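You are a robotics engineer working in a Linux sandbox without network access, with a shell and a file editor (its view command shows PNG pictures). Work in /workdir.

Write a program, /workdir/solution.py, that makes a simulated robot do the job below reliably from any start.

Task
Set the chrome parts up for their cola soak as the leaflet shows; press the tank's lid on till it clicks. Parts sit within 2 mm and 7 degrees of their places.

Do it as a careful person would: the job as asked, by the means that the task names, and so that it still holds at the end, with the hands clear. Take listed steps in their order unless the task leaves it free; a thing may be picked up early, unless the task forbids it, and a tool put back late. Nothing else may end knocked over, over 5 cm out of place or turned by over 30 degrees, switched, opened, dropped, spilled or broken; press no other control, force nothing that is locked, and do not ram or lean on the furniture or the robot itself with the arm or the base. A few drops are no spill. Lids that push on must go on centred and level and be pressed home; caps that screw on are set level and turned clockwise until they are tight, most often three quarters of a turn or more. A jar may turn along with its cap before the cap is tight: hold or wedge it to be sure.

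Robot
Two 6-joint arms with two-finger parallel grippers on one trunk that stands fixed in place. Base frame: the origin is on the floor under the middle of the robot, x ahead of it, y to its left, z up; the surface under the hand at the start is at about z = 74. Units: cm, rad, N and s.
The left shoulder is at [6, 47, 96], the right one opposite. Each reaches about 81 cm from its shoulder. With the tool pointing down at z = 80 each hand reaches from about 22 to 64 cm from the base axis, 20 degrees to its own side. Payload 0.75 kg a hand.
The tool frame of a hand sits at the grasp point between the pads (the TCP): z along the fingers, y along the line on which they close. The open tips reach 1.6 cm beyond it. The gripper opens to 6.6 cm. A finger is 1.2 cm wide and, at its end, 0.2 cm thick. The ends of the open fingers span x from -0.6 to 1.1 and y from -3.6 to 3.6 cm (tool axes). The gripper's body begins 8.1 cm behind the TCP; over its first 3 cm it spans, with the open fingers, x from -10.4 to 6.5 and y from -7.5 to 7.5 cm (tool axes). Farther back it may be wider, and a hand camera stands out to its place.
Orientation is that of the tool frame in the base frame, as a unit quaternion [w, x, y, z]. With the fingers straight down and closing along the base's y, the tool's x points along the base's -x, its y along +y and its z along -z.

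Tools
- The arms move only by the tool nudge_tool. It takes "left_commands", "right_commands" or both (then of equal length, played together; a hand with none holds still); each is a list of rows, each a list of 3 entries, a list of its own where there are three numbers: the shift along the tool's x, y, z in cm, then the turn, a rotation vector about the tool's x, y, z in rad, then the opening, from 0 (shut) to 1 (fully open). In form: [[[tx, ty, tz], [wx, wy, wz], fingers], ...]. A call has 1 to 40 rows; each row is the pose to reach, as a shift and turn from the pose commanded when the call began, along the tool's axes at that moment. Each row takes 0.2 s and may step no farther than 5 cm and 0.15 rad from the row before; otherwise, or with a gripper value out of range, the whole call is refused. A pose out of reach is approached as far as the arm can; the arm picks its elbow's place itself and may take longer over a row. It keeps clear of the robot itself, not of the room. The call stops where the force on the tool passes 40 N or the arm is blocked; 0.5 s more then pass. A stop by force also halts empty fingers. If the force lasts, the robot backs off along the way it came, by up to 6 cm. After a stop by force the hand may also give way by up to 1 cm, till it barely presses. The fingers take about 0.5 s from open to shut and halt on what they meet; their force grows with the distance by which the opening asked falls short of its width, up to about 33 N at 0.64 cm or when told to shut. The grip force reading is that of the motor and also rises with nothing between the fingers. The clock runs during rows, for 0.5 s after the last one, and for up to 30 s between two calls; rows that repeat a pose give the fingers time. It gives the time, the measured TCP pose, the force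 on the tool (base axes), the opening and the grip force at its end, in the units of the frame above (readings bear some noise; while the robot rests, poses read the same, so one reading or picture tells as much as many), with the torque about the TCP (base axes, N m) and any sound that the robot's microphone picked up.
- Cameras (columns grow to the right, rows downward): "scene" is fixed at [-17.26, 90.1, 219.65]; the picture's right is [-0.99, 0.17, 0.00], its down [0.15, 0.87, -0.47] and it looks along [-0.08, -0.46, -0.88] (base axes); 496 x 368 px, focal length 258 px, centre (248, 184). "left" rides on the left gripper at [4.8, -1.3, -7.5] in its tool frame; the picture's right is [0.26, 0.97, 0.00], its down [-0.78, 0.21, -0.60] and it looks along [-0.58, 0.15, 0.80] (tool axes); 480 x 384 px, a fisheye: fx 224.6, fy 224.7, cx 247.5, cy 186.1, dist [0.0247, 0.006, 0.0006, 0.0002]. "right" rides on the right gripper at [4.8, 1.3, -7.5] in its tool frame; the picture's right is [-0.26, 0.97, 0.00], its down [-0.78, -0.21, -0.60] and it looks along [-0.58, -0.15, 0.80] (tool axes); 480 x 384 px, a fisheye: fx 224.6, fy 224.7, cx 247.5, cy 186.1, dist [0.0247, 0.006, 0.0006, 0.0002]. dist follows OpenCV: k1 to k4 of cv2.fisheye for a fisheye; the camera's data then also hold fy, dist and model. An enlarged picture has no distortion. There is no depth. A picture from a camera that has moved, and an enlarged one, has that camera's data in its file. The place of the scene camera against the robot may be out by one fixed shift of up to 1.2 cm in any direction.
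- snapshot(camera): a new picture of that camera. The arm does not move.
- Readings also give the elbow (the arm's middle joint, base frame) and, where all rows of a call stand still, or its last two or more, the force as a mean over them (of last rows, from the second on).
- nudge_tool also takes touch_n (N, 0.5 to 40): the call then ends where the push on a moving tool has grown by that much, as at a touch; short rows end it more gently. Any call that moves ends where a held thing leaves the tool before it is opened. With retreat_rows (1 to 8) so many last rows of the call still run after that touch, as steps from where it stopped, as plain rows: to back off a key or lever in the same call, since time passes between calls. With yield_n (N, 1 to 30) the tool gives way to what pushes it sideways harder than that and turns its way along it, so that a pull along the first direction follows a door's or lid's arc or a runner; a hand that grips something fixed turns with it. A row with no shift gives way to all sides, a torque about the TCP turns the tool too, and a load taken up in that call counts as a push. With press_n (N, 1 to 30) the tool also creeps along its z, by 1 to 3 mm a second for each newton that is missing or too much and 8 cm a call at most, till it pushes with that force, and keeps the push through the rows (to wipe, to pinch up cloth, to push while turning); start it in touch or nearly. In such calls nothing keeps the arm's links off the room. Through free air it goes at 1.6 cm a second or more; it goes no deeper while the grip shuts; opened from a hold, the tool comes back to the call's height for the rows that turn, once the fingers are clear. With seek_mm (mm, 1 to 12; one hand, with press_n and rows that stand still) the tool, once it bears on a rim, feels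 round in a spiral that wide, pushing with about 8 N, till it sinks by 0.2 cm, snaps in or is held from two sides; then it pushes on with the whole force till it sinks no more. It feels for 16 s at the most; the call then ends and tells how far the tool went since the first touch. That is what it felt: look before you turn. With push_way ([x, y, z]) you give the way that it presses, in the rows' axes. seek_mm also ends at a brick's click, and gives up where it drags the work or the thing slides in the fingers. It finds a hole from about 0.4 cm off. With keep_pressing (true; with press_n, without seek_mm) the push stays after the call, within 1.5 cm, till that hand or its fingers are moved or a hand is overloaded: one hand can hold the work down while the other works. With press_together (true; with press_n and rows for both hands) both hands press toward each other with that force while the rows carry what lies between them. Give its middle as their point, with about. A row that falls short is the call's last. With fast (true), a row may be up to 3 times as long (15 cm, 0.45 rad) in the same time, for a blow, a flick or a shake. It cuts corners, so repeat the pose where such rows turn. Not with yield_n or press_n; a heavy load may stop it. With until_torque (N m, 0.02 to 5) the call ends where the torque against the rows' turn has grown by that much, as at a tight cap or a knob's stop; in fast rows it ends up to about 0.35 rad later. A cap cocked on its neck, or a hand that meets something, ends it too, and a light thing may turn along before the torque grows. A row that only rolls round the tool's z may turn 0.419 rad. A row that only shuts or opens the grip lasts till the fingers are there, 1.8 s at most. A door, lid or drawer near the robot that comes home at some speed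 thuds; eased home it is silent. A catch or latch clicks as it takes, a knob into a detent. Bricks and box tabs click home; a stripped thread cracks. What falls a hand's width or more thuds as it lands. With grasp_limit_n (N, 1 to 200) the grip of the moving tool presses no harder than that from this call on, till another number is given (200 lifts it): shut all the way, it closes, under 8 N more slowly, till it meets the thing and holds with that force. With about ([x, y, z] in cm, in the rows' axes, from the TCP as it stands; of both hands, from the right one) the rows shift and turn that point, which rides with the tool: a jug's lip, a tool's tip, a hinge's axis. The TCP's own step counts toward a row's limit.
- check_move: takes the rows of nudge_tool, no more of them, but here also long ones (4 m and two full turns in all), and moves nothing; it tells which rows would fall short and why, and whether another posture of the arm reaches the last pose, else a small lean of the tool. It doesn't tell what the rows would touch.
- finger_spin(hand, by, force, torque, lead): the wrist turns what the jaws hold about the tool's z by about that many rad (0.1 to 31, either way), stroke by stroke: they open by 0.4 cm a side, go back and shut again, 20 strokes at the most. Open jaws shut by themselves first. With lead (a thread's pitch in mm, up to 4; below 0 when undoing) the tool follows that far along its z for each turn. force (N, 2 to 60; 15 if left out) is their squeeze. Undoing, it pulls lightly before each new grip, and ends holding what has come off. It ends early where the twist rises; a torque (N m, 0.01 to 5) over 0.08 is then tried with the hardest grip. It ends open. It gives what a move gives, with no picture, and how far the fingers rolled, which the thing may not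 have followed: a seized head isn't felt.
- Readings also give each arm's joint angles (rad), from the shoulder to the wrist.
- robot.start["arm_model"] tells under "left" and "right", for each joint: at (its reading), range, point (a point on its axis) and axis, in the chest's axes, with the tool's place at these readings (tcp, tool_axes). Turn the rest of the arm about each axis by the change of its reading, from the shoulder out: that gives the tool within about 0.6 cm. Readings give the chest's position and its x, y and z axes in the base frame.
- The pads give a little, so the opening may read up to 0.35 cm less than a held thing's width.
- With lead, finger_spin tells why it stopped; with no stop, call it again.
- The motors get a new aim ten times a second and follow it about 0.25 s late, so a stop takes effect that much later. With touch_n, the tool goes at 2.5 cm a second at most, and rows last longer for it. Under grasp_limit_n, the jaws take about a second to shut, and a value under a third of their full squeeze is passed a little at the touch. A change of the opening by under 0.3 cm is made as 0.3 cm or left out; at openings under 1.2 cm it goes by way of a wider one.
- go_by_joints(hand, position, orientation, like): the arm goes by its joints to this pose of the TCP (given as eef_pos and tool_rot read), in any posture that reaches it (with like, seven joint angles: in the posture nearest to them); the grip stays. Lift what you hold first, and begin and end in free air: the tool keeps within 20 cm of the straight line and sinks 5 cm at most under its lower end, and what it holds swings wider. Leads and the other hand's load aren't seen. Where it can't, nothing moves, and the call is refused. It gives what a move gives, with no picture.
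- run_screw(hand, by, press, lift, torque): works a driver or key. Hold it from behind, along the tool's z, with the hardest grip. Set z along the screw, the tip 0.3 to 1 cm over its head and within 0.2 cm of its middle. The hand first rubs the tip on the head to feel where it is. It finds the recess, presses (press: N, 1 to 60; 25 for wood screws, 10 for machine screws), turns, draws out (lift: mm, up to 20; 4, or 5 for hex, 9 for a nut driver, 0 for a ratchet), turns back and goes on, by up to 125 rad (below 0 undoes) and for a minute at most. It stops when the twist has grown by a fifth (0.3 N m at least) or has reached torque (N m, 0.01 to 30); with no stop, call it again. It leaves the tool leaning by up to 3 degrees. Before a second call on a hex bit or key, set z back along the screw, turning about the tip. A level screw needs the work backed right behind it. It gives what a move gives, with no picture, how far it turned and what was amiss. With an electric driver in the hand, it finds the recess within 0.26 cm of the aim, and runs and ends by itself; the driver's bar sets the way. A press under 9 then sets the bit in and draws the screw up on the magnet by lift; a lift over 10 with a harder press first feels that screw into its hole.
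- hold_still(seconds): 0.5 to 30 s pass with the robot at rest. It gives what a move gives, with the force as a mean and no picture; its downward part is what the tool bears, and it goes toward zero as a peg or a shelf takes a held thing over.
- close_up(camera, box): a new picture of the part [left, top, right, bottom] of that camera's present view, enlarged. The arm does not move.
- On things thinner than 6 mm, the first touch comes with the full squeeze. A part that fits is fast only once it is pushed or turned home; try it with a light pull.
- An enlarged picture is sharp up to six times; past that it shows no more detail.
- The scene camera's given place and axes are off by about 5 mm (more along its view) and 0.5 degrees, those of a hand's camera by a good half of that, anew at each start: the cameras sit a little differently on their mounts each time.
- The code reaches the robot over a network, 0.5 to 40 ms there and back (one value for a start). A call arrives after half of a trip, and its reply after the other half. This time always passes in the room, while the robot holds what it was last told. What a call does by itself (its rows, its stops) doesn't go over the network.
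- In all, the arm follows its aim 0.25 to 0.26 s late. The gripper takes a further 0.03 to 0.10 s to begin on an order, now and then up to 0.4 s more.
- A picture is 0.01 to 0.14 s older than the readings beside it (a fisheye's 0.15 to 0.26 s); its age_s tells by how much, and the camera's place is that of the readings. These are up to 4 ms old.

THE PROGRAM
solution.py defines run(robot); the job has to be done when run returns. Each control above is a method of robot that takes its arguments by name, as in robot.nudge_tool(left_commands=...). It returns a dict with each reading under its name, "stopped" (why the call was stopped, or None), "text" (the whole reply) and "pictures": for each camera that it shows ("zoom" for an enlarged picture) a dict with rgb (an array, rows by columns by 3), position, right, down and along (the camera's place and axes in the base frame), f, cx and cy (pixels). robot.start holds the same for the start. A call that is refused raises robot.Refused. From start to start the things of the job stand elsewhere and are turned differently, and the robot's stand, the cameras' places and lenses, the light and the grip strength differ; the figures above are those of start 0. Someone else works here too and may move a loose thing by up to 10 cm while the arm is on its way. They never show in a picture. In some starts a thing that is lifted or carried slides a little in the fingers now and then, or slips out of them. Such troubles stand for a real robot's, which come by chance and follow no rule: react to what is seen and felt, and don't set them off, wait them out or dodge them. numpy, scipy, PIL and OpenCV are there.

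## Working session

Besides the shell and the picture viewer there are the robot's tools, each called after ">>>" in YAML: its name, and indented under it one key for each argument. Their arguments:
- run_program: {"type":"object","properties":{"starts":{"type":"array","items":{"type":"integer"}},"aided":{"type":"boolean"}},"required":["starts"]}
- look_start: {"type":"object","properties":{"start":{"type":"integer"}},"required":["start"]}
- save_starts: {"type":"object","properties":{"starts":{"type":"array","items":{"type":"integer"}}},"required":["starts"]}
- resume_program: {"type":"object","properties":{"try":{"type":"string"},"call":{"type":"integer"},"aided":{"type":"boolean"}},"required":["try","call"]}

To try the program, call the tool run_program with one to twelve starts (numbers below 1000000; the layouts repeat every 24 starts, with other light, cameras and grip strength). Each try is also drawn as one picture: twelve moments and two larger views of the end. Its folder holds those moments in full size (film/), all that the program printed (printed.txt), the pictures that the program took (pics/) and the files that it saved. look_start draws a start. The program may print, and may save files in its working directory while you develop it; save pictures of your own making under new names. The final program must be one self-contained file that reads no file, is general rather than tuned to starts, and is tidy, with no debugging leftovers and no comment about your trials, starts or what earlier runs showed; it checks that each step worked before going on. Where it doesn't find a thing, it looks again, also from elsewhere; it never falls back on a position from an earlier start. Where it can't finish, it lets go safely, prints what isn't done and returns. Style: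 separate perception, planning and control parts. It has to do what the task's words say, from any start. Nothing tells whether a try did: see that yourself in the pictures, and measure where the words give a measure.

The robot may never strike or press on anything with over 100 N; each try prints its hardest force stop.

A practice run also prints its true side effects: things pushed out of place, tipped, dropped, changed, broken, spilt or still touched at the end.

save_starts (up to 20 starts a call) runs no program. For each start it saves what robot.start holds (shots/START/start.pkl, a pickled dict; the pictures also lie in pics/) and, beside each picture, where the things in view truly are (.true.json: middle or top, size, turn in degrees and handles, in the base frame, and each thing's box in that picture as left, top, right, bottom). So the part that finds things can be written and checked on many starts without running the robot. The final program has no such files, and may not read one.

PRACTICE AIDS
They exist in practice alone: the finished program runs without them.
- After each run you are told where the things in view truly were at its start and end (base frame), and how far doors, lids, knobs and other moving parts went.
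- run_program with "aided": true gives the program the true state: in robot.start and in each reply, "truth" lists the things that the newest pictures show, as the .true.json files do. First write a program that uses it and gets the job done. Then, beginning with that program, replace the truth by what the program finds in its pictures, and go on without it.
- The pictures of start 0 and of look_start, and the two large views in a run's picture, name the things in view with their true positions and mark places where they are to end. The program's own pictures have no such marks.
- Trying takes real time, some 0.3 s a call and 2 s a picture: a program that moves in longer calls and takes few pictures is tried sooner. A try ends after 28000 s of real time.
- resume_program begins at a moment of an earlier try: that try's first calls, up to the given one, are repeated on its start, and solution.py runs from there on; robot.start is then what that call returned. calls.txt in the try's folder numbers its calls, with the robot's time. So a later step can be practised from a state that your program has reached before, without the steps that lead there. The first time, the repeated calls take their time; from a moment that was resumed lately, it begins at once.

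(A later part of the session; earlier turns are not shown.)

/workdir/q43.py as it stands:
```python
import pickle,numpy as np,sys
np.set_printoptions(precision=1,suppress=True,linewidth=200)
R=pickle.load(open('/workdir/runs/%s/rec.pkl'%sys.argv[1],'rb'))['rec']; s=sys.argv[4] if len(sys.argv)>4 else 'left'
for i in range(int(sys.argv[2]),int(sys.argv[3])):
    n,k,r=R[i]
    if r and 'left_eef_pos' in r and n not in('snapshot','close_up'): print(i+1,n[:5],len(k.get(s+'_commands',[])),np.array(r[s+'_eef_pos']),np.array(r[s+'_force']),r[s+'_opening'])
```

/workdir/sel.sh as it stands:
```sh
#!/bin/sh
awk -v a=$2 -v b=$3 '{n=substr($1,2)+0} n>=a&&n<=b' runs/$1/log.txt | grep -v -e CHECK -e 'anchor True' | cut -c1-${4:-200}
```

>>> run_program:
  starts: [106,107,108,109,110,111,112,113,114,115,116,117]

```text
start 106: the program ran to its end; ended at 1003 s after 793 calls; force stops 0; side effects: none; picture: runs/040_start106/film.png
truly, at the start (base frame, cm): yellow soak rack middle [35.4, 11.7, 76.7], turned 88.0 degrees; large chrome rim middle [49.0, 30.5, 75.5], turned -78.0 degrees; large chrome rim middle [36.3, -6.6, 75.2], turned 12.0 degrees; large chrome grille middle [55.8, 17.3, 76.1], turned 76.0 degrees; long chrome bumper middle [36.5, -17.1, 75.8], turned -67.0 degrees; small red funnel middle [44.8, -0.3, 77.1], turned -7.0 degrees; blue tank lid middle [58.9, -21.7, 76.0], turned 77.0 degrees; wooden funnel stand middle [45.3, -20.5, 75.6], turned -90.0 degrees; glass soak tank middle [57.8, 1.0, 77.7], turned -90.0 degrees; shipping label middle [45.5, -43.0, 81.5], turned -90.0 degrees; label feeder middle [48.1, -43.0, 77.7], turned -90.0 degrees; green project board middle [64.8, 1.0, 74.3], turned -90.0 degrees
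truly, at the end (base frame, cm): yellow soak rack middle [45.1, 4.6, 77.4], turned -75.0 degrees; large chrome rim middle [43.9, 9.2, 76.4], turned -153.0 degrees; large chrome rim middle [46.3, 0.1, 76.4], turned -21.0 degrees; large chrome grille middle [48.6, 5.5, 77.0], turned 105.0 degrees; long chrome bumper middle [41.7, 3.7, 76.8], turned -75.0 degrees; small red funnel middle [45.2, 4.6, 83.5], turned -61.0 degrees; blue tank lid middle [45.2, 4.6, 81.4], turned 105.0 degrees; shipping label middle [45.5, -43.0, 81.5], turned -90.0 degrees; label feeder middle [48.1, -43.0, 77.7], turned -90.0 degrees; brown carton left wall middle [28.0, -59.0, 74.8], turned to 2.0 degrees (shut 90.0, open 0.0); wooden funnel stand middle [45.3, -20.5, 75.6], turned -90.0 degrees; brown carton left bottom flap middle [19.5, -59.0, 74.8], turned to 0.0 degrees (shut 90.0, open 0.0); brown carton left top flap middle [36.5, -59.0, 74.8], turned to 0.0 degrees (shut 90.0, open 0.0); teal club t-shirt middle [50.4, 54.1, 78.1], its own corners (two of the hem, then the upper outer ends) [[36.9, 58.5, 74.2], [50.5, 55.9, 74.1], [41.9, 46.5, 74.3], [43.5, 62.0, 74.1]], the middle of its top edge [64.4, 53.2, 74.9], 13% lying open; brown carton middle [28.0, -62.5, 74.2], turned -90.0 degrees; brown carton front bottom flap middle [19.1, -62.5, 74.2], turned to 0.0 degrees (shut 90.0, open 0.0)
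truly, parts that move: brown carton left wall turns from 90 (shut) to 0 (open) degrees: 2 at the start, 2 to 2 on the way, 2 at the end; brown carton left bottom flap turns from 90 (shut) to 0 (open) degrees: 0 at the start, 0 to 0 on the way, 0 at the end; brown carton left top flap turns from 90 (shut) to 0 (open) degrees: 0 at the start, 0 to 0 on the way, 0 at the end; brown carton front bottom flap turns from 90 (shut) to 0 (open) degrees: 0 at the start, 0 to 0 on the way, 0 at the end; brown carton front top flap turns from 90 (shut) to 0 (open) degrees: 0 at the start, 0 to 0 on the way, 0 at the end
Trouble: the funnel does not show where it should be

start 107: the program ran to its end; ended at 755 s after 609 calls; force stops 0; side effects: none; picture: runs/040_start107/film.png
truly, at the start (base frame, cm): yellow soak rack middle [60.5, 32.2, 76.9], turned -117.0 degrees; large chrome rim middle [41.7, 39.9, 75.5], turned 5.0 degrees; large chrome rim middle [45.4, -2.8, 75.5], turned 166.0 degrees; large chrome grille middle [36.1, 2.7, 75.5], turned 74.0 degrees; long chrome bumper middle [38.8, -9.0, 75.9], turned -173.0 degrees; small red funnel middle [38.2, -18.6, 77.1], turned -96.0 degrees; blue tank lid middle [59.8, -17.5, 76.0], turned -90.0 degrees; wooden funnel stand middle [45.3, -15.5, 75.6], turned -90.0 degrees; shipping label middle [45.5, -38.0, 81.5], turned -90.0 degrees; label feeder middle [48.1, -38.0, 77.7], turned -90.0 degrees; glass soak tank middle [57.8, 6.0, 77.7], turned -90.0 degrees; blue rim set box middle [48.0, -52.5, 75.5], turned -90.0 degrees; brown carton left top flap middle [36.5, -54.0, 74.8], turned to 0.0 degrees (shut 90.0, open 0.0); green project board middle [64.8, 6.0, 74.3], turned -90.0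 degrees; brown carton left wall middle [28.0, -54.0, 74.8], turned to 2.0 degrees (shut 90.0, open 0.0)
truly, at the end (base frame, cm): yellow soak rack middle [44.8, 4.7, 77.4], turned -85.0 degrees; large chrome rim middle [44.4, 9.3, 76.4], turned -79.0 degrees; large chrome rim middle [45.2, 0.0, 76.4], turned -67.0 degrees; large chrome grille middle [48.5, 5.0, 77.0], turned 95.0 degrees; long chrome bumper middle [41.3, 4.3, 76.8], turned -85.0 degrees; small red funnel middle [44.9, 4.7, 83.5], turned 85.0 degrees; blue tank lid middle [44.9, 4.7, 81.4], turned -84.0 degrees; shipping label middle [45.5, -38.0, 81.5], turned -90.0 degrees; label feeder middle [48.1, -38.0, 77.7], turned -90.0 degrees; brown carton left wall middle [28.0, -54.0, 74.8], turned to 2.0 degrees (shut 90.0, open 0.0); brown carton left bottom flap middle [19.5, -54.0, 74.8], turned to 0.0 degrees (shut 90.0, open 0.0); brown carton left top flap middle [36.5, -54.0, 74.8], turned to 0.0 degrees (shut 90.0, open 0.0); brown carton middle [28.0, -57.5, 74.2], turned -90.0 degrees; brown carton front bottom flap middle [19.1, -57.5, 74.2], turned to 0.0 degrees (shut 90.0, open 0.0); brown carton front top flap middle [36.9, -57.5, 74.2], turned to 0.0 degrees (shut 90.0, open 0.0); blue rim set box middle [48.0, -52.5, 75.5], turned -90.0 degrees
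truly, parts that move: brown carton left top flap turns from 90 (shut) to 0 (open) degrees: 0 at the start, 0 to 0 on the way, 0 at the end; brown carton left wall turns from 90 (shut) to 0 (open) degrees: 2 at the start, 2 to 2 on the way, 2 at the end; brown carton left bottom flap turns from 90 (shut) to 0 (open) degrees: 0 at the start, 0 to 0 on the way, 0 at the end; brown carton front bottom flap turns from 90 (shut) to 0 (open) degrees: 0 at the start, 0 to 0 on the way, 0 at the end; brown carton front top flap turns from 90 (shut) to 0 (open) degrees: 0 at the start, 0 to 0 on the way, 0 at the end

start 108: the program ran to its end; ended at 1104 s after 842 calls; force stops 0; side effects: none; picture: runs/040_start108/film.png
truly, at the start (base frame, cm): yellow soak rack middle [59.3, 13.5, 76.9], turned -90.0 degrees; large chrome rim middle [46.2, 27.5, 75.4], turned 26.0 degrees; large chrome rim middle [30.6, 16.1, 74.9], turned -43.0 degrees; large chrome grille middle [45.4, 10.5, 76.1], turned -130.0 degrees; long chrome bumper middle [35.6, 4.0, 75.8], turned 179.0 degrees; small red funnel middle [35.4, -10.7, 75.6], turned 27.0 degrees; blue tank lid middle [59.8, -32.5, 76.0], turned -90.0 degrees; glass soak tank middle [57.8, -9.0, 77.7], turned -90.0 degrees; teal club t-shirt middle [50.4, 44.1, 78.1], its own corners (two of the hem, then the upper outer ends) [[36.9, 48.5, 74.2], [50.5, 45.9, 74.1], [41.9, 36.5, 74.3], [43.5, 52.0, 74.1]], the middle of its top edge [64.4, 43.2, 74.9], 13% lying open; wooden funnel stand middle [45.3, -30.5, 75.6], turned -90.0 degrees
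truly, at the end (base frame, cm): yellow soak rack middle [44.6, -1.5, 77.4], turned -77.0 degrees; large chrome rim middle [43.6, 3.1, 76.4], turned -156.0 degrees; large chrome rim middle [45.6, -6.1, 76.4], turned 165.0 degrees; large chrome grille middle [48.1, -0.6, 77.0], turned 103.0 degrees; long chrome bumper middle [41.1, -2.3, 76.8], turned -77.0 degrees; small red funnel middle [44.5, -1.5, 83.5], turned 164.0 degrees; blue tank lid middle [44.5, -1.5, 81.4], turned -77.0 degrees; shipping label middle [45.5, -53.0, 81.5], turned -90.0 degrees; wooden funnel stand middle [45.3, -30.5, 75.6], turned -90.0 degrees; teal club t-shirt middle [50.4, 44.1, 78.1], its own corners (two of the hem, then the upper outer ends) [[36.9, 48.5, 74.2], [50.5, 45.9, 74.1], [41.9, 36.5, 74.3], [43.5, 52.0, 74.1]], the middle of its top edge [64.4, 43.2, 74.9], 13% lying open; label feeder middle [48.1, -53.0, 77.7], turned -90.0 degrees; brown carton left wall middle [28.0, -69.0, 74.8], turned to 2.0 degrees (shut 90.0, open 0.0); brown carton left bottom flap middle [19.5, -69.0, 74.8], turned to 0.0 degrees (shut 90.0, open 0.0); brown carton left top flap middle [36.5, -69.0, 74.8], turned to 0.0 degrees (shut 90.0, open 0.0)
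truly, parts that move: brown carton left wall turns from 90 (shut) to 0 (open) degrees: 2 at the start, 2 to 2 on the way, 2 at the end; brown carton left bottom flap turns from 90 (shut) to 0 (open) degrees: 0 at the start, 0 to 0 on the way, 0 at the end; brown carton left top flap turns from 90 (shut) to 0 (open) degrees: 0 at the start, 0 to 0 on the way, 0 at the end; brown carton front top flap turns from 90 (shut) to 0 (open) degrees: 0 at the start, 0 to 0 on the way, 0 at the end
Trouble: the fingers stand at 0.7 cm and do not hold the bumper

start 109: the program ran to its end; ended at 1873 s after 1302 calls; force stops 0; side effects: none; picture: runs/040_start109/film.png
truly, at the start (base frame, cm): yellow soak rack middle [34.8, 12.8, 76.7], turned -104.0 degrees; large chrome rim middle [46.2, 28.8, 75.5], turned -111.0 degrees; large chrome rim middle [41.2, -1.0, 75.5], turned 101.0 degrees; large chrome grille middle [38.2, -10.7, 76.1], turned 46.0 degrees; long chrome bumper middle [57.6, 19.5, 75.9], turned 79.0 degrees; small red funnel middle [37.0, -29.3, 76.5], turned 76.0 degrees; blue tank lid middle [59.8, -27.5, 76.0], turned -90.0 degrees; wooden funnel stand middle [45.3, -25.5, 75.6], turned -90.0 degrees; glass soak tank middle [57.8, -4.0, 77.7], turned -90.0 degrees; shipping label middle [45.5, -48.0, 81.5], turned -90.0 degrees; green project board middle [64.8, -4.0, 74.3], turned -90.0 degrees
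truly, at the end (base frame, cm): yellow soak rack middle [43.7, -8.8, 77.4], turned -80.0 degrees; large chrome rim middle [44.5, -13.4, 76.4], turned 36.0 degrees; large chrome rim middle [42.9, -4.2, 76.4], turned 171.0 degrees; large chrome grille middle [47.2, -8.1, 77.0], turned -80.0 degrees; long chrome bumper middle [40.2, -9.4, 76.8], turned 100.0 degrees; small red funnel middle [43.7, -8.9, 83.5], turned -132.0 degrees; blue tank lid middle [43.7, -8.8, 81.4], turned -80.0 degrees; shipping label middle [45.5, -48.0, 81.5], turned -90.0 degrees; wooden funnel stand middle [45.3, -25.5, 75.6], turned -90.0 degrees; label feeder middle [48.1, -48.0, 77.7], turned -90.0 degrees; teal club t-shirt middle [50.5, 49.1, 78.1], its own corners (two of the hem, then the upper outer ends) [[36.9, 53.5, 74.2], [50.5, 50.9, 74.1], [41.9, 41.4, 74.3], [43.5, 57.0, 74.1]], the middle of its top edge [64.4, 48.2, 74.9], 13% lying open; brown carton left wall middle [28.0, -64.0, 74.8], turned to 2.0 degrees (shut 90.0, open 0.0); brown carton left bottom flap middle [19.5, -64.0, 74.8], turned to 0.0 degrees (shut 90.0, open 0.0); brown carton left top flap middle [36.5, -64.0, 74.8], turned to 0.0 degrees (shut 90.0, open 0.0); glass soak tank middle [43.7, -8.8, 77.7], turned -80.0 degrees; brown carton middle [28.0, -67.5, 74.2], turned -90.0 degrees
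truly, parts that move: brown carton left wall turns from 90 (shut) to 0 (open) degrees: 2 at the start, 2 to 2 on the way, 2 at the end; brown carton left bottom flap turns from 90 (shut) to 0 (open) degrees: 0 at the start, 0 to 0 on the way, 0 at the end; brown carton left top flap turns from 90 (shut) to 0 (open) degrees: 0 at the start, 0 to 0 on the way, 0 at the end; brown carton front bottom flap turns from 90 (shut) to 0 (open) degrees: 0 at the start, 0 to 0 on the way, 0 at the end; brown carton front top flap turns from 90 (shut) to 0 (open) degrees: 0 at the start, 0 to 0 on the way, 0 at the end
Trouble: the lid is not quite where it was
Trouble: the lid is not quite where it was
Trouble: the fingers did not get round the lid
Trouble: the fingers did not get round the lid
Trouble: the fingers did not get round the lid
Trouble: the fingers did not get round the lid
Trouble: the lid is not quite where it was
Trouble: the lid is not quite where it was

start 110: the program ran to its end; ended at 1081 s after 809 calls; force stops 0; side effects: none; picture: runs/040_start110/film.png
truly, at the start (base frame, cm): yellow soak rack middle [59.3, 18.5, 76.9], turned -90.0 degrees; large chrome rim middle [60.6, 29.3, 75.5], turned 13.0 degrees; large chrome rim middle [36.7, 10.8, 75.3], turned -145.0 degrees; large chrome grille middle [40.1, 0.2, 76.1], turned -126.0 degrees; long chrome bumper middle [41.3, -7.1, 75.9], turned -172.0 degrees; small red funnel middle [37.0, -19.2, 76.5], turned -46.0 degrees; blue tank lid middle [58.6, -29.1, 76.0], turned 87.0 degrees; wooden funnel stand middle [45.3, -25.5, 75.6], turned -90.0 degrees; glass soak tank middle [57.8, -4.0, 77.7], turned -90.0 degrees; shipping label middle [45.5, -48.0, 81.5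], turned -90.0 degrees
truly, at the end (base frame, cm): yellow soak rack middle [44.5, -7.6, 77.4], turned -80.0 degrees; large chrome rim middle [45.2, -12.2, 76.4], turned 4.0 degrees; large chrome rim middle [43.7, -2.9, 76.4], turned -94.0 degrees; large chrome grille middle [48.0, -7.0, 77.0], turned -80.0 degrees; long chrome bumper middle [41.0, -8.1, 76.8], turned -80.0 degrees; small red funnel middle [44.4, -7.6, 83.5], turned 176.0 degrees; blue tank lid middle [44.4, -7.7, 81.4], turned 100.0 degrees; shipping label middle [45.5, -48.0, 81.5], turned -90.0 degrees; wooden funnel stand middle [45.3, -25.5, 75.6], turned -90.0 degrees; label feeder middle [48.1, -48.0, 77.7], turned -90.0 degrees; teal club t-shirt middle [50.5, 49.1, 78.1], its own corners (two of the hem, then the upper outer ends) [[36.9, 53.5, 74.2], [50.5, 50.9, 74.1], [41.9, 41.4, 74.3], [43.5, 57.0, 74.1]], the middle of its top edge [64.4, 48.2, 74.9], 13% lying open; brown carton left wall middle [28.0, -64.0, 74.8], turned to 2.0 degrees (shut 90.0, open 0.0); brown carton left bottom flap middle [19.5, -64.0, 74.8], turned to 0.0 degrees (shut 90.0, open 0.0); brown carton left top flap middle [36.5, -64.0, 74.8], turned to 0.0 degrees (shut 90.0, open 0.0); glass soak tank middle [44.4, -7.7, 77.7], turned -80.0 degrees; brown carton middle [28.0, -67.5, 74.2], turned -90.0 degrees
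truly, parts that move: brown carton left wall turns from 90 (shut) to 0 (open) degrees: 2 at the start, 2 to 2 on the way, 2 at the end; brown carton left bottom flap turns from 90 (shut) to 0 (open) degrees: 0 at the start, 0 to 0 on the way, 0 at the end; brown carton left top flap turns from 90 (shut) to 0 (open) degrees: 0 at the start, 0 to 0 on the way, 0 at the end; brown carton front bottom flap turns from 90 (shut) to 0 (open) degrees: 0 at the start, 0 to 0 on the way, 0 at the end; brown carton front top flap turns from 90 (shut) to 0 (open) degrees: 0 at the start, 0 to 0 on the way, 0 at the end
Trouble: the bumper does not show where it should be

start 111: the program ran to its end; ended at 779 s after 640 calls; force stops 0; side effects: none; picture: runs/040_start111/film.png
truly, at the start (base frame, cm): yellow soak rack middle [55.1, 30.1, 76.9], turned -80.0 degrees; large chrome rim middle [36.4, 37.0, 75.2], turned 156.0 degrees; large chrome rim middle [40.4, 29.0, 75.5], turned 50.0 degrees; large chrome grille middle [39.7, 8.3, 76.1], turned -107.0 degrees; long chrome bumper middle [36.4, -13.7, 75.8], turned 127.0 degrees; small red funnel middle [38.8, -2.9, 77.1], turned -115.0 degrees; blue tank lid middle [59.8, -17.5, 76.0], turned -90.0 degrees; wooden funnel stand middle [45.3, -15.5, 75.6], turned -90.0 degrees; shipping label middle [45.5, -38.0, 81.5], turned -90.0 degrees; glass soak tank middle [57.8, 6.0, 77.7], turned -90.0 degrees; label feeder middle [48.1, -38.0, 77.7], turned -90.0 degrees; teal club t-shirt middle [50.4, 59.1, 78.1], its own corners (two of the hem, then the upper outer ends) [[36.9, 63.5, 74.2], [50.5, 60.9, 74.1], [41.9, 51.5, 74.3], [43.5, 67.0, 74.1]], the middle of its top edge [64.4, 58.2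, 74.9], 13% lying open; green project board middle [64.8, 6.0, 74.3], turned -90.0 degrees
truly, at the end (base frame, cm): yellow soak rack middle [44.2, 10.4, 77.4], turned -89.0 degrees; large chrome rim middle [44.2, 15.2, 76.4], turned 77.0 degrees; large chrome rim middle [44.3, 5.7, 76.4], turned 146.0 degrees; large chrome grille middle [47.9, 10.6, 77.0], turned -89.0 degrees; long chrome bumper middle [40.7, 10.3, 76.8], turned -89.0 degrees; small red funnel middle [44.4, 10.5, 83.5], turned -31.0 degrees; blue tank lid middle [44.3, 10.5, 81.4], turned -88.0 degrees; shipping label middle [45.5, -38.0, 81.5], turned -90.0 degrees; brown carton left wall middle [28.0, -54.0, 74.8], turned to 2.0 degrees (shut 90.0, open 0.0); label feeder middle [48.1, -38.0, 77.7], turned -90.0 degrees; brown carton left bottom flap middle [19.5, -54.0, 74.8], turned to 0.0 degrees (shut 90.0, open 0.0); brown carton left top flap middle [36.5, -54.0, 74.8], turned to 0.0 degrees (shut 90.0, open 0.0); brown carton middle [28.0, -57.5, 74.2], turned -90.0 degrees; brown carton front bottom flap middle [19.1, -57.5, 74.2], turned to 0.0 degrees (shut 90.0, open 0.0); brown carton front top flap middle [36.9, -57.5, 74.2], turned to 0.0 degrees (shut 90.0, open 0.0); blue rim set box middle [48.0, -52.5, 75.5], turned -90.0 degrees
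truly, parts that move: brown carton left wall turns from 90 (shut) to 0 (open) degrees: 2 at the start, 2 to 2 on the way, 2 at the end; brown carton left bottom flap turns from 90 (shut) to 0 (open) degrees: 0 at the start, 0 to 0 on the way, 0 at the end; brown carton left top flap turns from 90 (shut) to 0 (open) degrees: 0 at the start, 0 to 0 on the way, 0 at the end; brown carton front bottom flap turns from 90 (shut) to 0 (open) degrees: 0 at the start, 0 to 0 on the way, 0 at the end; brown carton front top flap turns from 90 (shut) to 0 (open) degrees: 0 at the start, 0 to 0 on the way, 0 at the end

start 112: the program ran to its end; ended at 886 s after 669 calls; force stops 0; side effects: none; picture: runs/040_start112/film.png
truly, at the start (base frame, cm): yellow soak rack middle [58.3, 10.7, 76.9], turned 93.0 degrees; large chrome rim middle [37.3, 22.8, 75.4], turned -10.0 degrees; large chrome rim middle [44.3, -3.9, 75.5], turned -93.0 degrees; large chrome grille middle [38.3, 11.4, 76.1], turned -51.0 degrees; long chrome bumper middle [35.8, -23.0, 75.8], turned 177.0 degrees; small red funnel middle [33.9, -11.9, 76.5], turned -63.0 degrees; blue tank lid middle [60.6, -27.1, 76.0], turned 177.0 degrees; wooden funnel stand middle [45.3, -30.5, 75.6], turned -90.0 degrees; glass soak tank middle [57.8, -9.0, 77.7], turned -90.0 degrees; shipping label middle [45.5, -53.0, 81.5], turned -90.0 degrees; label feeder middle [48.1, -53.0, 77.7], turned -90.0 degrees
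truly, at the end (base frame, cm): yellow soak rack middle [46.0, -10.5, 77.4], turned -78.0 degrees; large chrome rim middle [47.0, -15.1, 76.4], turned -30.0 degrees; large chrome rim middle [45.0, -5.9, 76.4], turned 53.0 degrees; large chrome grille middle [49.5, -9.8, 77.0], turned -78.0 degrees; long chrome bumper middle [42.5, -11.2, 76.8], turned 102.0 degrees; small red funnel middle [46.0, -10.5, 83.5], turned 108.0 degrees; blue tank lid middle [45.9, -10.6, 81.4], turned -79.0 degrees; shipping label middle [45.5, -53.0, 81.5], turned -90.0 degrees; wooden funnel stand middle [45.3, -30.5, 75.6], turned -90.0 degrees; teal club t-shirt middle [50.5, 44.1, 78.1], its own corners (two of the hem, then the upper outer ends) [[36.9, 48.5, 74.2], [50.5, 45.9, 74.1], [41.9, 36.4, 74.3], [43.5, 52.0, 74.1]], the middle of its top edge [64.4, 43.2, 74.9], 13% lying open; label feeder middle [48.1, -53.0, 77.7], turned -90.0 degrees; glass soak tank middle [45.9, -10.6, 77.7], turned -78.0 degrees; brown carton left wall middle [28.0, -69.0, 74.8], turned to 2.0 degrees (shut 90.0, open 0.0); brown carton left bottom flap middle [19.5, -69.0, 74.8], turned to 0.0 degrees (shut 90.0, open 0.0); brown carton left top flap middle [36.5, -69.0, 74.8], turned to 0.0 degrees (shut 90.0, open 0.0)
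truly, parts that move: brown carton left wall turns from 90 (shut) to 0 (open) degrees: 2 at the start, 2 to 2 on the way, 2 at the end; brown carton left bottom flap turns from 90 (shut) to 0 (open) degrees: 0 at the start, 0 to 0 on the way, 0 at the end; brown carton left top flap turns from 90 (shut) to 0 (open) degrees: 0 at the start, 0 to 0 on the way, 0 at the end; brown carton front top flap turns from 90 (shut) to 0 (open) degrees: 0 at the start, 0 to 0 on the way, 0 at the end

start 113: the program ran to its end; ended at 1492 s after 807 calls; force stops 1, the hardest at 46 N; side effects: none; picture: runs/040_start113/film.png
truly, at the start (base frame, cm): yellow soak rack middle [35.8, 18.5, 76.8], turned -96.0 degrees; large chrome rim middle [53.2, 31.3, 75.5], turned 106.0 degrees; large chrome rim middle [49.5, 19.6, 75.5], turned -26.0 degrees; large chrome grille middle [61.6, 17.9, 76.1], turned -80.0 degrees; long chrome bumper middle [38.3, 3.0, 75.9], turned 81.0 degrees; small red funnel middle [28.5, -5.9, 76.5], turned 61.0 degrees; blue tank lid middle [59.8, -27.5, 76.0], turned -90.0 degrees; teal club t-shirt middle [50.4, 49.1, 78.1], its own corners (two of the hem, then the upper outer ends) [[36.9, 53.5, 74.2], [50.5, 50.9, 74.1], [41.9, 41.5, 74.3], [43.5, 57.0, 74.1]], the middle of its top edge [64.4, 48.2, 74.9], 13% lying open; glass soak tank middle [57.8, -4.0, 77.7], turned -90.0 degrees; wooden funnel stand middle [45.3, -25.5, 75.6], turned -90.0 degrees
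truly, at the end (base frame, cm): yellow soak rack middle [52.3, 4.3, 77.4], turned -104.0 degrees; large chrome rim middle [53.2, 31.3, 75.5], turned 106.0 degrees; large chrome rim middle [49.5, 19.6, 75.5], turned -26.0 degrees; large chrome grille middle [61.6, 17.9, 76.1], turned -80.0 degrees; long chrome bumper middle [38.3, 3.0, 75.9], turned 81.0 degrees; small red funnel middle [28.5, -5.9, 76.5], turned 61.0 degrees; blue tank lid middle [59.8, -27.5, 76.0], turned -90.0 degrees; shipping label middle [45.5, -48.0, 81.5], turned -90.0 degrees; wooden funnel stand middle [45.3, -25.5, 75.6], turned -90.0 degrees; label feeder middle [48.1, -48.0, 77.7], turned -90.0 degrees; teal club t-shirt middle [50.4, 49.1, 78.1], its own corners (two of the hem, then the upper outer ends) [[36.9, 53.5, 74.2], [50.5, 50.9, 74.1], [41.9, 41.5, 74.3], [43.5, 57.0, 74.1]], the middle of its top edge [64.4, 48.2, 74.9], 13% lying open; brown carton left wall middle [28.0, -64.0, 74.8], turned to 2.0 degrees (shut 90.0, open 0.0); brown carton left bottom flap middle [19.5, -64.0, 74.8], turned to 0.0 degrees (shut 90.0, open 0.0); brown carton left top flap middle [36.5, -64.0, 74.8], turned to 0.0 degrees (shut 90.0, open 0.0); brown carton middle [28.0, -67.5, 74.2], turned -90.0 degrees; brown carton front bottom flap middle [19.1, -67.5, 74.2], turned to 0.0 degrees (shut 90.0, open 0.0)
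truly, parts that move: brown carton left wall turns from 90 (shut) to 0 (open) degrees: 2 at the start, 2 to 2 on the way, 2 at the end; brown carton left bottom flap turns from 90 (shut) to 0 (open) degrees: 0 at the start, 0 to 0 on the way, 0 at the end; brown carton left top flap turns from 90 (shut) to 0 (open) degrees: 0 at the start, 0 to 0 on the way, 0 at the end; brown carton front bottom flap turns from 90 (shut) to 0 (open) degrees: 0 at the start, 0 to 0 on the way, 0 at the end; brown carton front top flap turns from 90 (shut) to 0 (open) degrees: 0 at the start, 0 to 0 on the way, 0 at the end
Trouble: the tank does not show where it should be
Trouble: no hand can bring the rim to its place
Trouble: no hand can bring the rim to its place
Trouble: no hand can bring the rim to its place
Trouble: no hand can bring the rim to its place
Trouble: no hand can bring the rim to its place
Trouble: no hand can bring the rim to its place
Trouble: no hand can bring the rim to its place
Trouble: no hand can bring the rim to its place
Trouble: no hand can bring the rim to its place
Trouble: no hand can bring the rim to its place
Trouble: no hand can bring the rim to its place
Not done: a rim onto the left peg
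Not done: a rim onto the right peg
Not done: the grille into the short slot
Not done: the bumper into the long slot
Not done: the lid onto the tank
Not done: the funnel into the lid's neck

start 114: the program ran to its end; ended at 1271 s after 908 calls; force stops 0; side effects: none; picture: runs/040_start114/film.png
truly, at the start (base frame, cm): yellow soak rack middle [60.4, 25.3, 76.9], turned -155.0 degrees; large chrome rim middle [38.3, 34.3, 75.5], turned -29.0 degrees; large chrome rim middle [45.9, -3.4, 75.5], turned -12.0 degrees; large chrome grille middle [31.9, -8.2, 75.5], turned -130.0 degrees; long chrome bumper middle [37.9, 20.8, 75.9], turned 108.0 degrees; small red funnel middle [30.2, 6.9, 76.5], turned -150.0 degrees; blue tank lid middle [59.9, -16.2, 76.0], turned -93.0 degrees; wooden funnel stand middle [45.3, -15.5, 75.6], turned -90.0 degrees; shipping label middle [45.5, -38.0, 81.5], turned -90.0 degrees; glass soak tank middle [57.8, 6.0, 77.7], turned -90.0 degrees
truly, at the end (base frame, cm): yellow soak rack middle [46.0, 2.9, 77.4], turned -94.0 degrees; large chrome rim middle [45.7, -1.8, 76.4], turned 14.0 degrees; large chrome rim middle [46.4, 7.6, 76.4], turned -3.0 degrees; large chrome grille middle [49.5, 2.7, 77.0], turned -94.0 degrees; long chrome bumper middle [42.4, 3.2, 76.8], turned -95.0 degrees; small red funnel middle [46.0, 3.0, 83.5], turned -5.0 degrees; blue tank lid middle [46.0, 3.0, 81.4], turned -94.0 degrees; shipping label middle [45.5, -38.0, 81.5], turned -90.0 degrees; brown carton left wall middle [28.0, -54.0, 74.8], turned to 2.0 degrees (shut 90.0, open 0.0); label feeder middle [48.1, -38.0, 77.7], turned -90.0 degrees; brown carton left bottom flap middle [19.5, -54.0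, 74.8], turned to 0.0 degrees (shut 90.0, open 0.0); brown carton left top flap middle [36.5, -54.0, 74.8], turned to 0.0 degrees (shut 90.0, open 0.0); brown carton middle [28.0, -57.5, 74.2], turned -90.0 degrees; brown carton front bottom flap middle [19.1, -57.5, 74.2], turned to 0.0 degrees (shut 90.0, open 0.0); brown carton front top flap middle [36.9, -57.5, 74.2], turned to 0.0 degrees (shut 90.0, open 0.0); blue rim set box middle [48.0, -52.5, 75.5], turned -90.0 degrees
truly, parts that move: brown carton left wall turns from 90 (shut) to 0 (open) degrees: 2 at the start, 2 to 2 on the way, 2 at the end; brown carton left bottom flap turns from 90 (shut) to 0 (open) degrees: 0 at the start, 0 to 0 on the way, 0 at the end; brown carton left top flap turns from 90 (shut) to 0 (open) degrees: 0 at the start, 0 to 0 on the way, 0 at the end; brown carton front bottom flap turns from 90 (shut) to 0 (open) degrees: 0 at the start, 0 to 0 on the way, 0 at the end; brown carton front top flap turns from 90 (shut) to 0 (open) degrees: 0 at the start, 0 to 0 on the way, 0 at the end
Trouble: the fingers stand at 0.0 cm and do not hold the rim
Trouble: the fingers stand at 0.7 cm and do not hold the bumper

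start 115: the program ran to its end; ended at 731 s after 597 calls; force stops 0; side effects: none; picture: runs/040_start115/film.png
truly, at the start (base frame, cm): yellow soak rack middle [62.9, 30.2, 76.9], turned -89.0 degrees; large chrome rim middle [48.4, 41.7, 75.5], turned -161.0 degrees; large chrome rim middle [45.9, 12.0, 75.5], turned 113.0 degrees; large chrome grille middle [34.0, -0.7, 75.5], turned 84.0 degrees; long chrome bumper middle [36.9, 29.3, 75.9], turned -9.0 degrees; small red funnel middle [33.0, 16.3, 76.5], turned -131.0 degrees; blue tank lid middle [59.7, -15.9, 76.0], turned 105.0 degrees; wooden funnel stand middle [45.3, -15.5, 75.6], turned -90.0 degrees; glass soak tank middle [57.8, 6.0, 77.7], turned -90.0 degrees; shipping label middle [45.5, -38.0, 81.5], turned -90.0 degrees; label feeder middle [48.1, -38.0, 77.7], turned -90.0 degrees; green project board middle [64.8, 6.0, 74.3], turned -90.0 degrees
truly, at the end (base frame, cm): yellow soak rack middle [44.7, 8.3, 77.4], turned -86.0 degrees; large chrome rim middle [44.3, 12.9, 76.4], turned 134.0 degrees; large chrome rim middle [45.0, 3.6, 76.4], turned 117.0 degrees; large chrome grille middle [48.3, 8.5, 77.0], turned 95.0 degrees; long chrome bumper middle [41.1, 8.0, 76.8], turned -86.0 degrees; small red funnel middle [44.6, 8.2, 83.5], turned 7.0 degrees; blue tank lid middle [44.6, 8.3, 81.4], turned 94.0 degrees; shipping label middle [45.5, -38.0, 81.5], turned -90.0 degrees; brown carton left wall middle [28.0, -54.0, 74.8], turned to 2.0 degrees (shut 90.0, open 0.0); label feeder middle [48.1, -38.0, 77.7], turned -90.0 degrees; brown carton left bottom flap middle [19.5, -54.0, 74.8], turned to 0.0 degrees (shut 90.0, open 0.0); brown carton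 left top flap middle [36.5, -54.0, 74.8], turned to 0.0 degrees (shut 90.0, open 0.0); brown carton middle [28.0, -57.5, 74.2], turned -90.0 degrees; brown carton front bottom flap middle [19.1, -57.5, 74.2], turned to 0.0 degrees (shut 90.0, open 0.0); brown carton front top flap middle [36.9, -57.5, 74.2], turned to 0.0 degrees (shut 90.0, open 0.0); blue rim set box middle [48.0, -52.5, 75.5], turned -90.0 degrees
truly, parts that move: brown carton left wall turns from 90 (shut) to 0 (open) degrees: 2 at the start, 2 to 2 on the way, 2 at the end; brown carton left bottom flap turns from 90 (shut) to 0 (open) degrees: 0 at the start, 0 to 0 on the way, 0 at the end; brown carton left top flap turns from 90 (shut) to 0 (open) degrees: 0 at the start, 0 to 0 on the way, 0 at the end; brown carton front bottom flap turns from 90 (shut) to 0 (open) degrees: 0 at the start, 0 to 0 on the way, 0 at the end; brown carton front top flap turns from 90 (shut) to 0 (open) degrees: 0 at the start, 0 to 0 on the way, 0 at the end

start 116: the program ran to its end; ended at 1023 s after 756 calls; force stops 0; side effects: none; picture: runs/040_start116/film.png
truly, at the start (base frame, cm): yellow soak rack middle [58.5, 19.8, 76.9], turned 3.0 degrees; large chrome rim middle [53.5, 31.7, 75.5], turned 112.0 degrees; large chrome rim middle [44.1, -1.7, 75.5], turned 173.0 degrees; large chrome grille middle [44.9, 10.4, 76.1], turned 151.0 degrees; long chrome bumper middle [36.9, 18.3, 75.3], turned 88.0 degrees; small red funnel middle [32.2, -12.2, 76.5], turned 163.0 degrees; blue tank lid middle [59.8, -27.5, 76.0], turned -90.0 degrees; wooden funnel stand middle [45.3, -25.5, 75.6], turned -90.0 degrees; glass soak tank middle [57.8, -4.0, 77.7], turned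 -90.0 degrees; teal club t-shirt middle [50.5, 49.1, 78.1], its own corners (two of the hem, then the upper outer ends) [[36.9, 53.5, 74.2], [50.5, 50.9, 74.1], [41.9, 41.4, 74.3], [43.5, 57.0, 74.1]], the middle of its top edge [64.4, 48.2, 74.9], 13% lying open; shipping label middle [45.5, -48.0, 81.5], turned -90.0 degrees; green project board middle [64.8, -4.0, 74.3], turned -90.0 degrees
truly, at the end (base frame, cm): yellow soak rack middle [44.7, 2.1, 77.4], turned -96.0 degrees; large chrome rim middle [45.2, 6.7, 76.4], turned -98.0 degrees; large chrome rim middle [44.3, -2.6, 76.4], turned -20.0 degrees; large chrome grille middle [48.3, 1.7, 77.0], turned 85.0 degrees; long chrome bumper middle [41.1, 2.3, 76.8], turned 84.0 degrees; small red funnel middle [44.7, 2.2, 83.5], turned -51.0 degrees; blue tank lid middle [44.7, 2.1, 81.4], turned -96.0 degrees; shipping label middle [45.5, -48.0, 81.5], turned -90.0 degrees; wooden funnel stand middle [45.3, -25.5, 75.6], turned -90.0 degrees; label feeder middle [48.1, -48.0, 77.7], turned -90.0 degrees; teal club t-shirt middle [50.5, 49.1, 78.1], its own corners (two of the hem, then the upper outer ends) [[36.9, 53.5, 74.2], [50.5, 50.9, 74.1], [41.9, 41.4, 74.3], [43.5, 57.0, 74.1]], the middle of its top edge [64.4, 48.2, 74.9], 13% lying open; brown carton left wall middle [28.0, -64.0, 74.8], turned to 2.0 degrees (shut 90.0, open 0.0); brown carton left bottom flap middle [19.5, -64.0, 74.8], turned to 0.0 degrees (shut 90.0, open 0.0); brown carton left top flap middle [36.5, -64.0, 74.8], turned to 0.0 degrees (shut 90.0, open 0.0); brown carton middle [28.0, -67.5, 74.2], turned -90.0 degrees; brown carton front bottom flap middle [19.1, -67.5, 74.2], turned to 0.0 degrees (shut 90.0, open 0.0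)
truly, parts that move: brown carton left wall turns from 90 (shut) to 0 (open) degrees: 2 at the start, 2 to 2 on the way, 2 at the end; brown carton left bottom flap turns from 90 (shut) to 0 (open) degrees: 0 at the start, 0 to 0 on the way, 0 at the end; brown carton left top flap turns from 90 (shut) to 0 (open) degrees: 0 at the start, 0 to 0 on the way, 0 at the end; brown carton front bottom flap turns from 90 (shut) to 0 (open) degrees: 0 at the start, 0 to 0 on the way, 0 at the end; brown carton front top flap turns from 90 (shut) to 0 (open) degrees: 0 at the start, 0 to 0 on the way, 0 at the end
Trouble: the left arm was stopped on its way: stopped in row 5 (left hand): the held thing left the tool; the commanded pose is now the measured one
Trouble: the rim does not show where it should be

start 117: the program ran to its end; ended at 978 s after 749 calls; force stops 2, the hardest at 44 N; side effects: none; picture: runs/040_start117/film.png
truly, at the start (base frame, cm): yellow soak rack middle [38.0, -0.6, 76.9], turned 110.0 degrees; large chrome rim middle [49.2, 29.1, 75.5], turned 100.0 degrees; large chrome rim middle [46.6, 20.0, 75.5], turned -130.0 degrees; large chrome grille middle [38.4, 14.1, 76.1], turned 145.0 degrees; long chrome bumper middle [40.9, -20.4, 75.9], turned 177.0 degrees; small red funnel middle [34.8, -13.8, 76.5], turned 89.0 degrees; blue tank lid middle [59.8, -27.5, 76.0], turned -90.0 degrees; wooden funnel stand middle [45.3, -25.5, 75.6], turned -90.0 degrees; glass soak tank middle [57.8, -4.0, 77.7], turned -90.0 degrees; green project board middle [64.8, -4.0, 74.3], turned -90.0 degrees; shipping label middle [45.5, -48.0, 81.5], turned -90.0 degrees; label feeder middle [48.1, -48.0, 77.7], turned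 -90.0 degrees
truly, at the end (base frame, cm): yellow soak rack middle [46.0, 5.2, 77.4], turned -103.0 degrees; large chrome rim middle [47.1, 9.8, 76.4], turned -12.0 degrees; large chrome rim middle [45.0, 0.6, 76.4], turned -41.0 degrees; large chrome grille middle [49.5, 4.3, 77.0], turned -103.0 degrees; long chrome bumper middle [42.6, 6.0, 76.8], turned -103.0 degrees; small red funnel middle [45.9, 5.2, 83.5], turned -77.0 degrees; blue tank lid middle [46.0, 5.2, 81.4], turned -104.0 degrees; shipping label middle [45.5, -48.0, 81.5], turned -90.0 degrees; wooden funnel stand middle [45.3, -25.5, 75.6], turned -90.0 degrees; label feeder middle [48.1, -48.0, 77.7], turned -90.0 degrees; teal club t-shirt middle [50.5, 49.1, 78.1], its own corners (two of the hem, then the upper outer ends) [[36.9, 53.5, 74.2], [50.5, 50.9, 74.1], [41.9, 41.4, 74.3], [43.5, 57.0, 74.1]], the middle of its top edge [64.4, 48.2, 74.9], 13% lying open; brown carton left wall middle [28.0, -64.0, 74.8], turned to 2.0 degrees (shut 90.0, open 0.0); brown carton left bottom flap middle [19.5, -64.0, 74.8], turned to 0.0 degrees (shut 90.0, open 0.0); brown carton left top flap middle [36.5, -64.0, 74.8], turned to 0.0 degrees (shut 90.0, open 0.0); brown carton middle [28.0, -67.5, 74.2], turned -90.0 degrees; brown carton front bottom flap middle [19.1, -67.5, 74.2], turned to 0.0 degrees (shut 90.0, open 0.0)
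truly, parts that move: brown carton left wall turns from 90 (shut) to 0 (open) degrees: 2 at the start, 2 to 2 on the way, 2 at the end; brown carton left bottom flap turns from 90 (shut) to 0 (open) degrees: 0 at the start, 0 to 0 on the way, 0 at the end; brown carton left top flap turns from 90 (shut) to 0 (open) degrees: 0 at the start, 0 to 0 on the way, 0 at the end; brown carton front bottom flap turns from 90 (shut) to 0 (open) degrees: 0 at the start, 0 to 0 on the way, 0 at the end; brown carton front top flap turns from 90 (shut) to 0 (open) degrees: 0 at the start, 0 to 0 on the way, 0 at the end
Trouble: the tank does not show where it should be
Trouble: the rim does not show where it should be
```

```bash
cd /workdir; ./sel.sh 040_start113 60 260 260 | grep -E "STOCK|STOP|TROUBLE|TEXT|drag|pick|move|fit tank|release|make_room|bring" | head -30; echo; ./sel.sh 040_start117 60 800 260 | grep -E -B4 "STOP|TROUBLE" | cut -c1-220 | head -40
```

```text
[68] STOCK ack(35.7 18.6 76.8 -96/5) lid(59.7 -27.4 76.0 90/0) nel(28.4 -5.9 76.5 -0/0) ank(57.7 -3.9 77.6 -90/0) and(45.2 -25.4 75.6 -1/0) rim(49.4 19.7 75.5 0/0) rim(53.1 31.4 75.6 0/0) lle(61.5 18.0 76.1 100/0) per(38.2 3.1 76.0 81/3)
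[68] bring_tank
[68] drag tank 
[68] pick right tank 0.9 tilt 20
[74] fit tank q0.82 seen 46 (0.0 0.2 -0.3 mm; 0.1 0.3 -0.1 deg)
[74] fit tank q0.82 seen 46 (0.0 0.2 -0.3 mm; 0.1 0.3 -0.1 deg)
[85] release right tank
[96] fit tank q0.22 seen 103 (1.9 -5.1 -0.1 mm; -0.2 -0.2 2.1 deg)
[96] pick left rack 1.5 tilt 28
[119] fit tank q0.31 seen 22 (0.3 -0.1 -0.0 mm; 0.0 -0.0 -0.1 deg)
[124] fit tank q0.34 seen 47 (1.9 -0.9 -0.1 mm; 0.1 0.1 0.8 deg)
[127] fit tank q0.28 seen 20 (0.7 -0.3 -0.0 mm; 0.0 0.0 0.0 deg)
[128] STOP go_by_joints stopped (left hand): the force on the tool passed its limit at 46 N (the readings are from after the stop); the commanded pose is now the measured one
[133] fit tank q0.20 seen 32 (-0.2 1.4 0.1 mm; -0.0 0.1 -0.2 deg)
[133] TROUBLE Trouble('the tank does not show where it should be')
[142] release left rack
[198] fit tank q0.78 seen 102 (-0.0 -0.3 -0.3 mm; 0.1 -0.1 -0.0 deg)
[198] STOCK ack(31.0 20.0 76.3 90/0) lid(59.7 -27.4 76.0 90/0) nel(28.4 -5.9 76.5 -0/0) and(45.2 -25.4 75.6 -1/0) rim(49.4 19.7 75.5 0/0) rim(53.1 31.4 75.6 0/0) lle(61.5 18.0 76.1 100/0) per(38.2 3.1 76.0 81/3) ank(52.2 4.4 77.7 -104/0)
[198] pick left rack 2.3 tilt 45
[222] fit tank q0.71 seen 45 (0.1 0.3 -0.4 mm; 0.1 -0.2 0.1 deg)
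[228] fit tank q0.68 seen 42 (0.0 -0.0 -0.4 mm; 0.1 -0.2 0.1 deg)
[228] release left rack tank
[246] fit tank q0.76 seen 199 (0.0 -0.1 -0.4 mm; -0.1 0.2 -0.1 deg)
[246] make_room 
[246] TROUBLE Trouble('no hand can bring the rim to its place')

[191] fit rack held q0.21 seen 117 (0.3 1.5 11.0 mm; 0.5 -0.2 0.2 deg)
[191] fit rack held q0.20 seen 116 (0.2 1.3 9.5 mm; -2.7 0.0 0.9 deg)
[191] fit tank q0.39 seen 42 (2.2 4.3 -0.2 mm; -0.0 -0.1 -0.6 deg)
[191] height rack 4.46 (-1.5 -4.6 43.7 mm; -0.5 0.2 0.4 deg)
[192] STOP go_by_joints stopped (left hand): the force on the tool passed its limit at 44 N (the readings are from after the stop); the commanded pose is now the measured one
[193] STOP go_by_joints stopped (left hand): the force on the tool passed its limit at 43 N (the readings are from after the stop); the commanded pose is now the measured one
--
[196] fit rack held q0.24 seen 116 (0.5 0.3 2.6 mm; 0.2 -0.7 0.1 deg)
[196] fit rack held q0.43 seen 110 (0.4 3.3 9.7 mm; 0.2 0.5 0.3 deg)
[196] fit rack held q0.40 seen 110 (0.4 3.2 9.0 mm; -1.2 0.1 0.2 deg)
[196] fit tank q0.16 seen 24 (-1.5 1.2 0.0 mm; 0.0 -0.0 -0.2 deg)
[196] TROUBLE Trouble('the tank does not show where it should be')
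--
[311] STATE ack(0.02 0.06 0.57 -0/0)
[311] pick left rim 0.7 tilt 6
[316] fit rim q0.03 seen 28 (0.9 -0.0 0.0 mm; -0.0 0.0 0.0 deg)
[316] fit rim q0.03 seen 28 (1.0 -2.5 0.0 mm; 0.0 -0.0 -0.0 deg)
[316] TROUBLE Trouble('the rim does not show where it should be')
```

```bash
cd /workdir && python3 q43.py 040_start113 74 97 right; ./sel.sh 040_start113 112 134 250 | grep -v "held"; echo; ./sel.sh 040_start117 60 192 200 | grep -E "STOCK|drag|pick|move|fit tank|release|sunk|height" | tail -14 | cut -c1-250
```

```text
75 nudge 3 [51.9 -9.7 84.8] [0.7 1.3 1. ] 1.91
76 nudge 2 [51.6 -9.8 82.5] [-1.7 -2.   1.4] 1.91
77 go_by 0 [51.8 -9.4 83.2] [ 5.9  3.8 -1.2] 1.91
78 go_by 0 [51.7 -9.3 81.7] [-1.4 -1.7  2.3] 1.91
79 go_by 0 [51.5 -9.4 80.2] [-1.1 -0.7  1.7] 1.91
80 go_by 0 [51.8 -9.3 80.4] [-3.9 -2.4 -1.2] 1.91
81 go_by 0 [51.7 -9.4 80.3] [ 4.   3.3 -0.3] 1.91
82 nudge 3 [51.7 -9.4 80.3] [0.9 1.5 0.3] 0.4
83 nudge 2 [51.5 -9.5 80.4] [ 0.3  1.9 -3.7] 0.4
84 nudge 20 [45.3  0.3 80.3] [-0.3 -7.1  1.3] 0.61
85 nudge 3 [45.   0.7 80.3] [ -3.9 -11.3   5.9] 0.58
86 go_by 0 [45.   0.7 80.3] [1.5 1.3 0.4] 0.58
87 nudge 3 [45.   0.6 80.3] [-0.9 -1.5 -0.4] 1.98
88 go_by 0 [44.8  0.5 82. ] [ 2.   1.5 -1.9] 1.98
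89 nudge 4 [45.   0.5 87. ] [ 0.7  0.8 -3.4] 1.98
90 nudge 3 [45.1  0.5 87.1] [ 2.1  2.3 -1.6] 6.55
91 nudge 40 [44.9 -0.1 88.5] [ 4.8  4.6 -0.8] 6.55
92 nudge 23 [45.   0.  88.8] [0.1 0.7 0.9] 6.55
93 nudge 2 [45.   0.2 89. ] [ 0.8  0.7 -2.1] 6.55
94 hold_ 0 [45.   0.2 89.1] [ 0.4  0.3 -1.9] 6.55
97 nudge 36 [ 27.1 -36.  102.7] [1.9 1.9 0.6] 6.55
[113] settle 0 0.10 (0.7 -0.2 1.6 mm; -0.1 0.0 0.2 deg)
[117] settle 1 2.32 (9.4 -8.9 47.2 mm; -4.0 -2.2 1.1 deg)
[119] fit tank q0.31 seen 22 (0.3 -0.1 -0.0 mm; 0.0 -0.0 -0.1 deg)
[120] settle 1 1.96 (9.4 -8.9 35.9 mm; -2.3 -2.3 1.7 deg)
[122] sunk 4.06 0.7 -0.6 40.6 | 0.4 -0.4 40.6 p2.6 F5
[124] fit tank q0.34 seen 47 (1.9 -0.9 -0.1 mm; 0.1 0.1 0.8 deg)
[124] height rack 5.71 (-0.5 0.1 53.2 mm; -1.9 -1.6 0.9 deg)
[125] settle 1 2.25 (9.2 -9.9 44.2 mm; -3.9 -2.1 1.3 deg)
[127] fit tank q0.28 seen 20 (0.7 -0.3 -0.0 mm; 0.0 0.0 0.0 deg)
[128] STOP go_by_joints stopped (left hand): the force on the tool passed its limit at 46 N (the readings are from after the stop); the commanded pose is now the measured one
[129] settle 2 2.73 (12.5 -12.7 50.5 mm; -3.5 -3.0 2.0 deg)
[131] sunk 5.60 0.7 -1.3 55.9 | 0.6 -0.9 56.0 p2.6 F5
[133] fit tank q0.20 seen 32 (-0.2 1.4 0.1 mm; -0.0 0.1 -0.2 deg)
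[133] TROUBLE Trouble('the tank does not show where it should be')
[133] put_away left rack

[103] pick right rack 1.3 tilt 13
[129] sunk 0.07 1.1 0.9 3.9 | 0.4 0.1 1.3 | 0.4 0.2 1.3 | 0.4 0.3 1.2 p2.6 F2 | 0.4 0.2 0.7 p5.2 F6
[129] release right rack
[137] drag tank 
[137] pick right tank 0.6 tilt 20
[141] fit tank q0.83 seen 45 (0.1 0.1 -0.3 mm; 0.1 0.3 -0.1 deg)
[141] fit tank q0.83 seen 45 (0.1 0.1 -0.3 mm; 0.1 0.3 -0.2 deg)
[150] release right tank
[161] fit tank q0.26 seen 90 (8.1 -7.9 0.2 mm; 0.1 -0.1 0.2 deg)
[161] pick left rack 0.5 tilt 6
[186] fit tank q0.30 seen 47 (-0.5 -1.9 -0.2 mm; -0.5 -0.1 0.4 deg)
[189] sunk 3.28 0.4 -1.6 32.8 | 0.4 -1.6 32.8 p2.6 F7
[191] fit tank q0.39 seen 42 (2.2 4.3 -0.2 mm; -0.0 -0.1 -0.6 deg)
[191] height rack 4.46 (-1.5 -4.6 43.7 mm; -0.5 0.2 0.4 deg)
```

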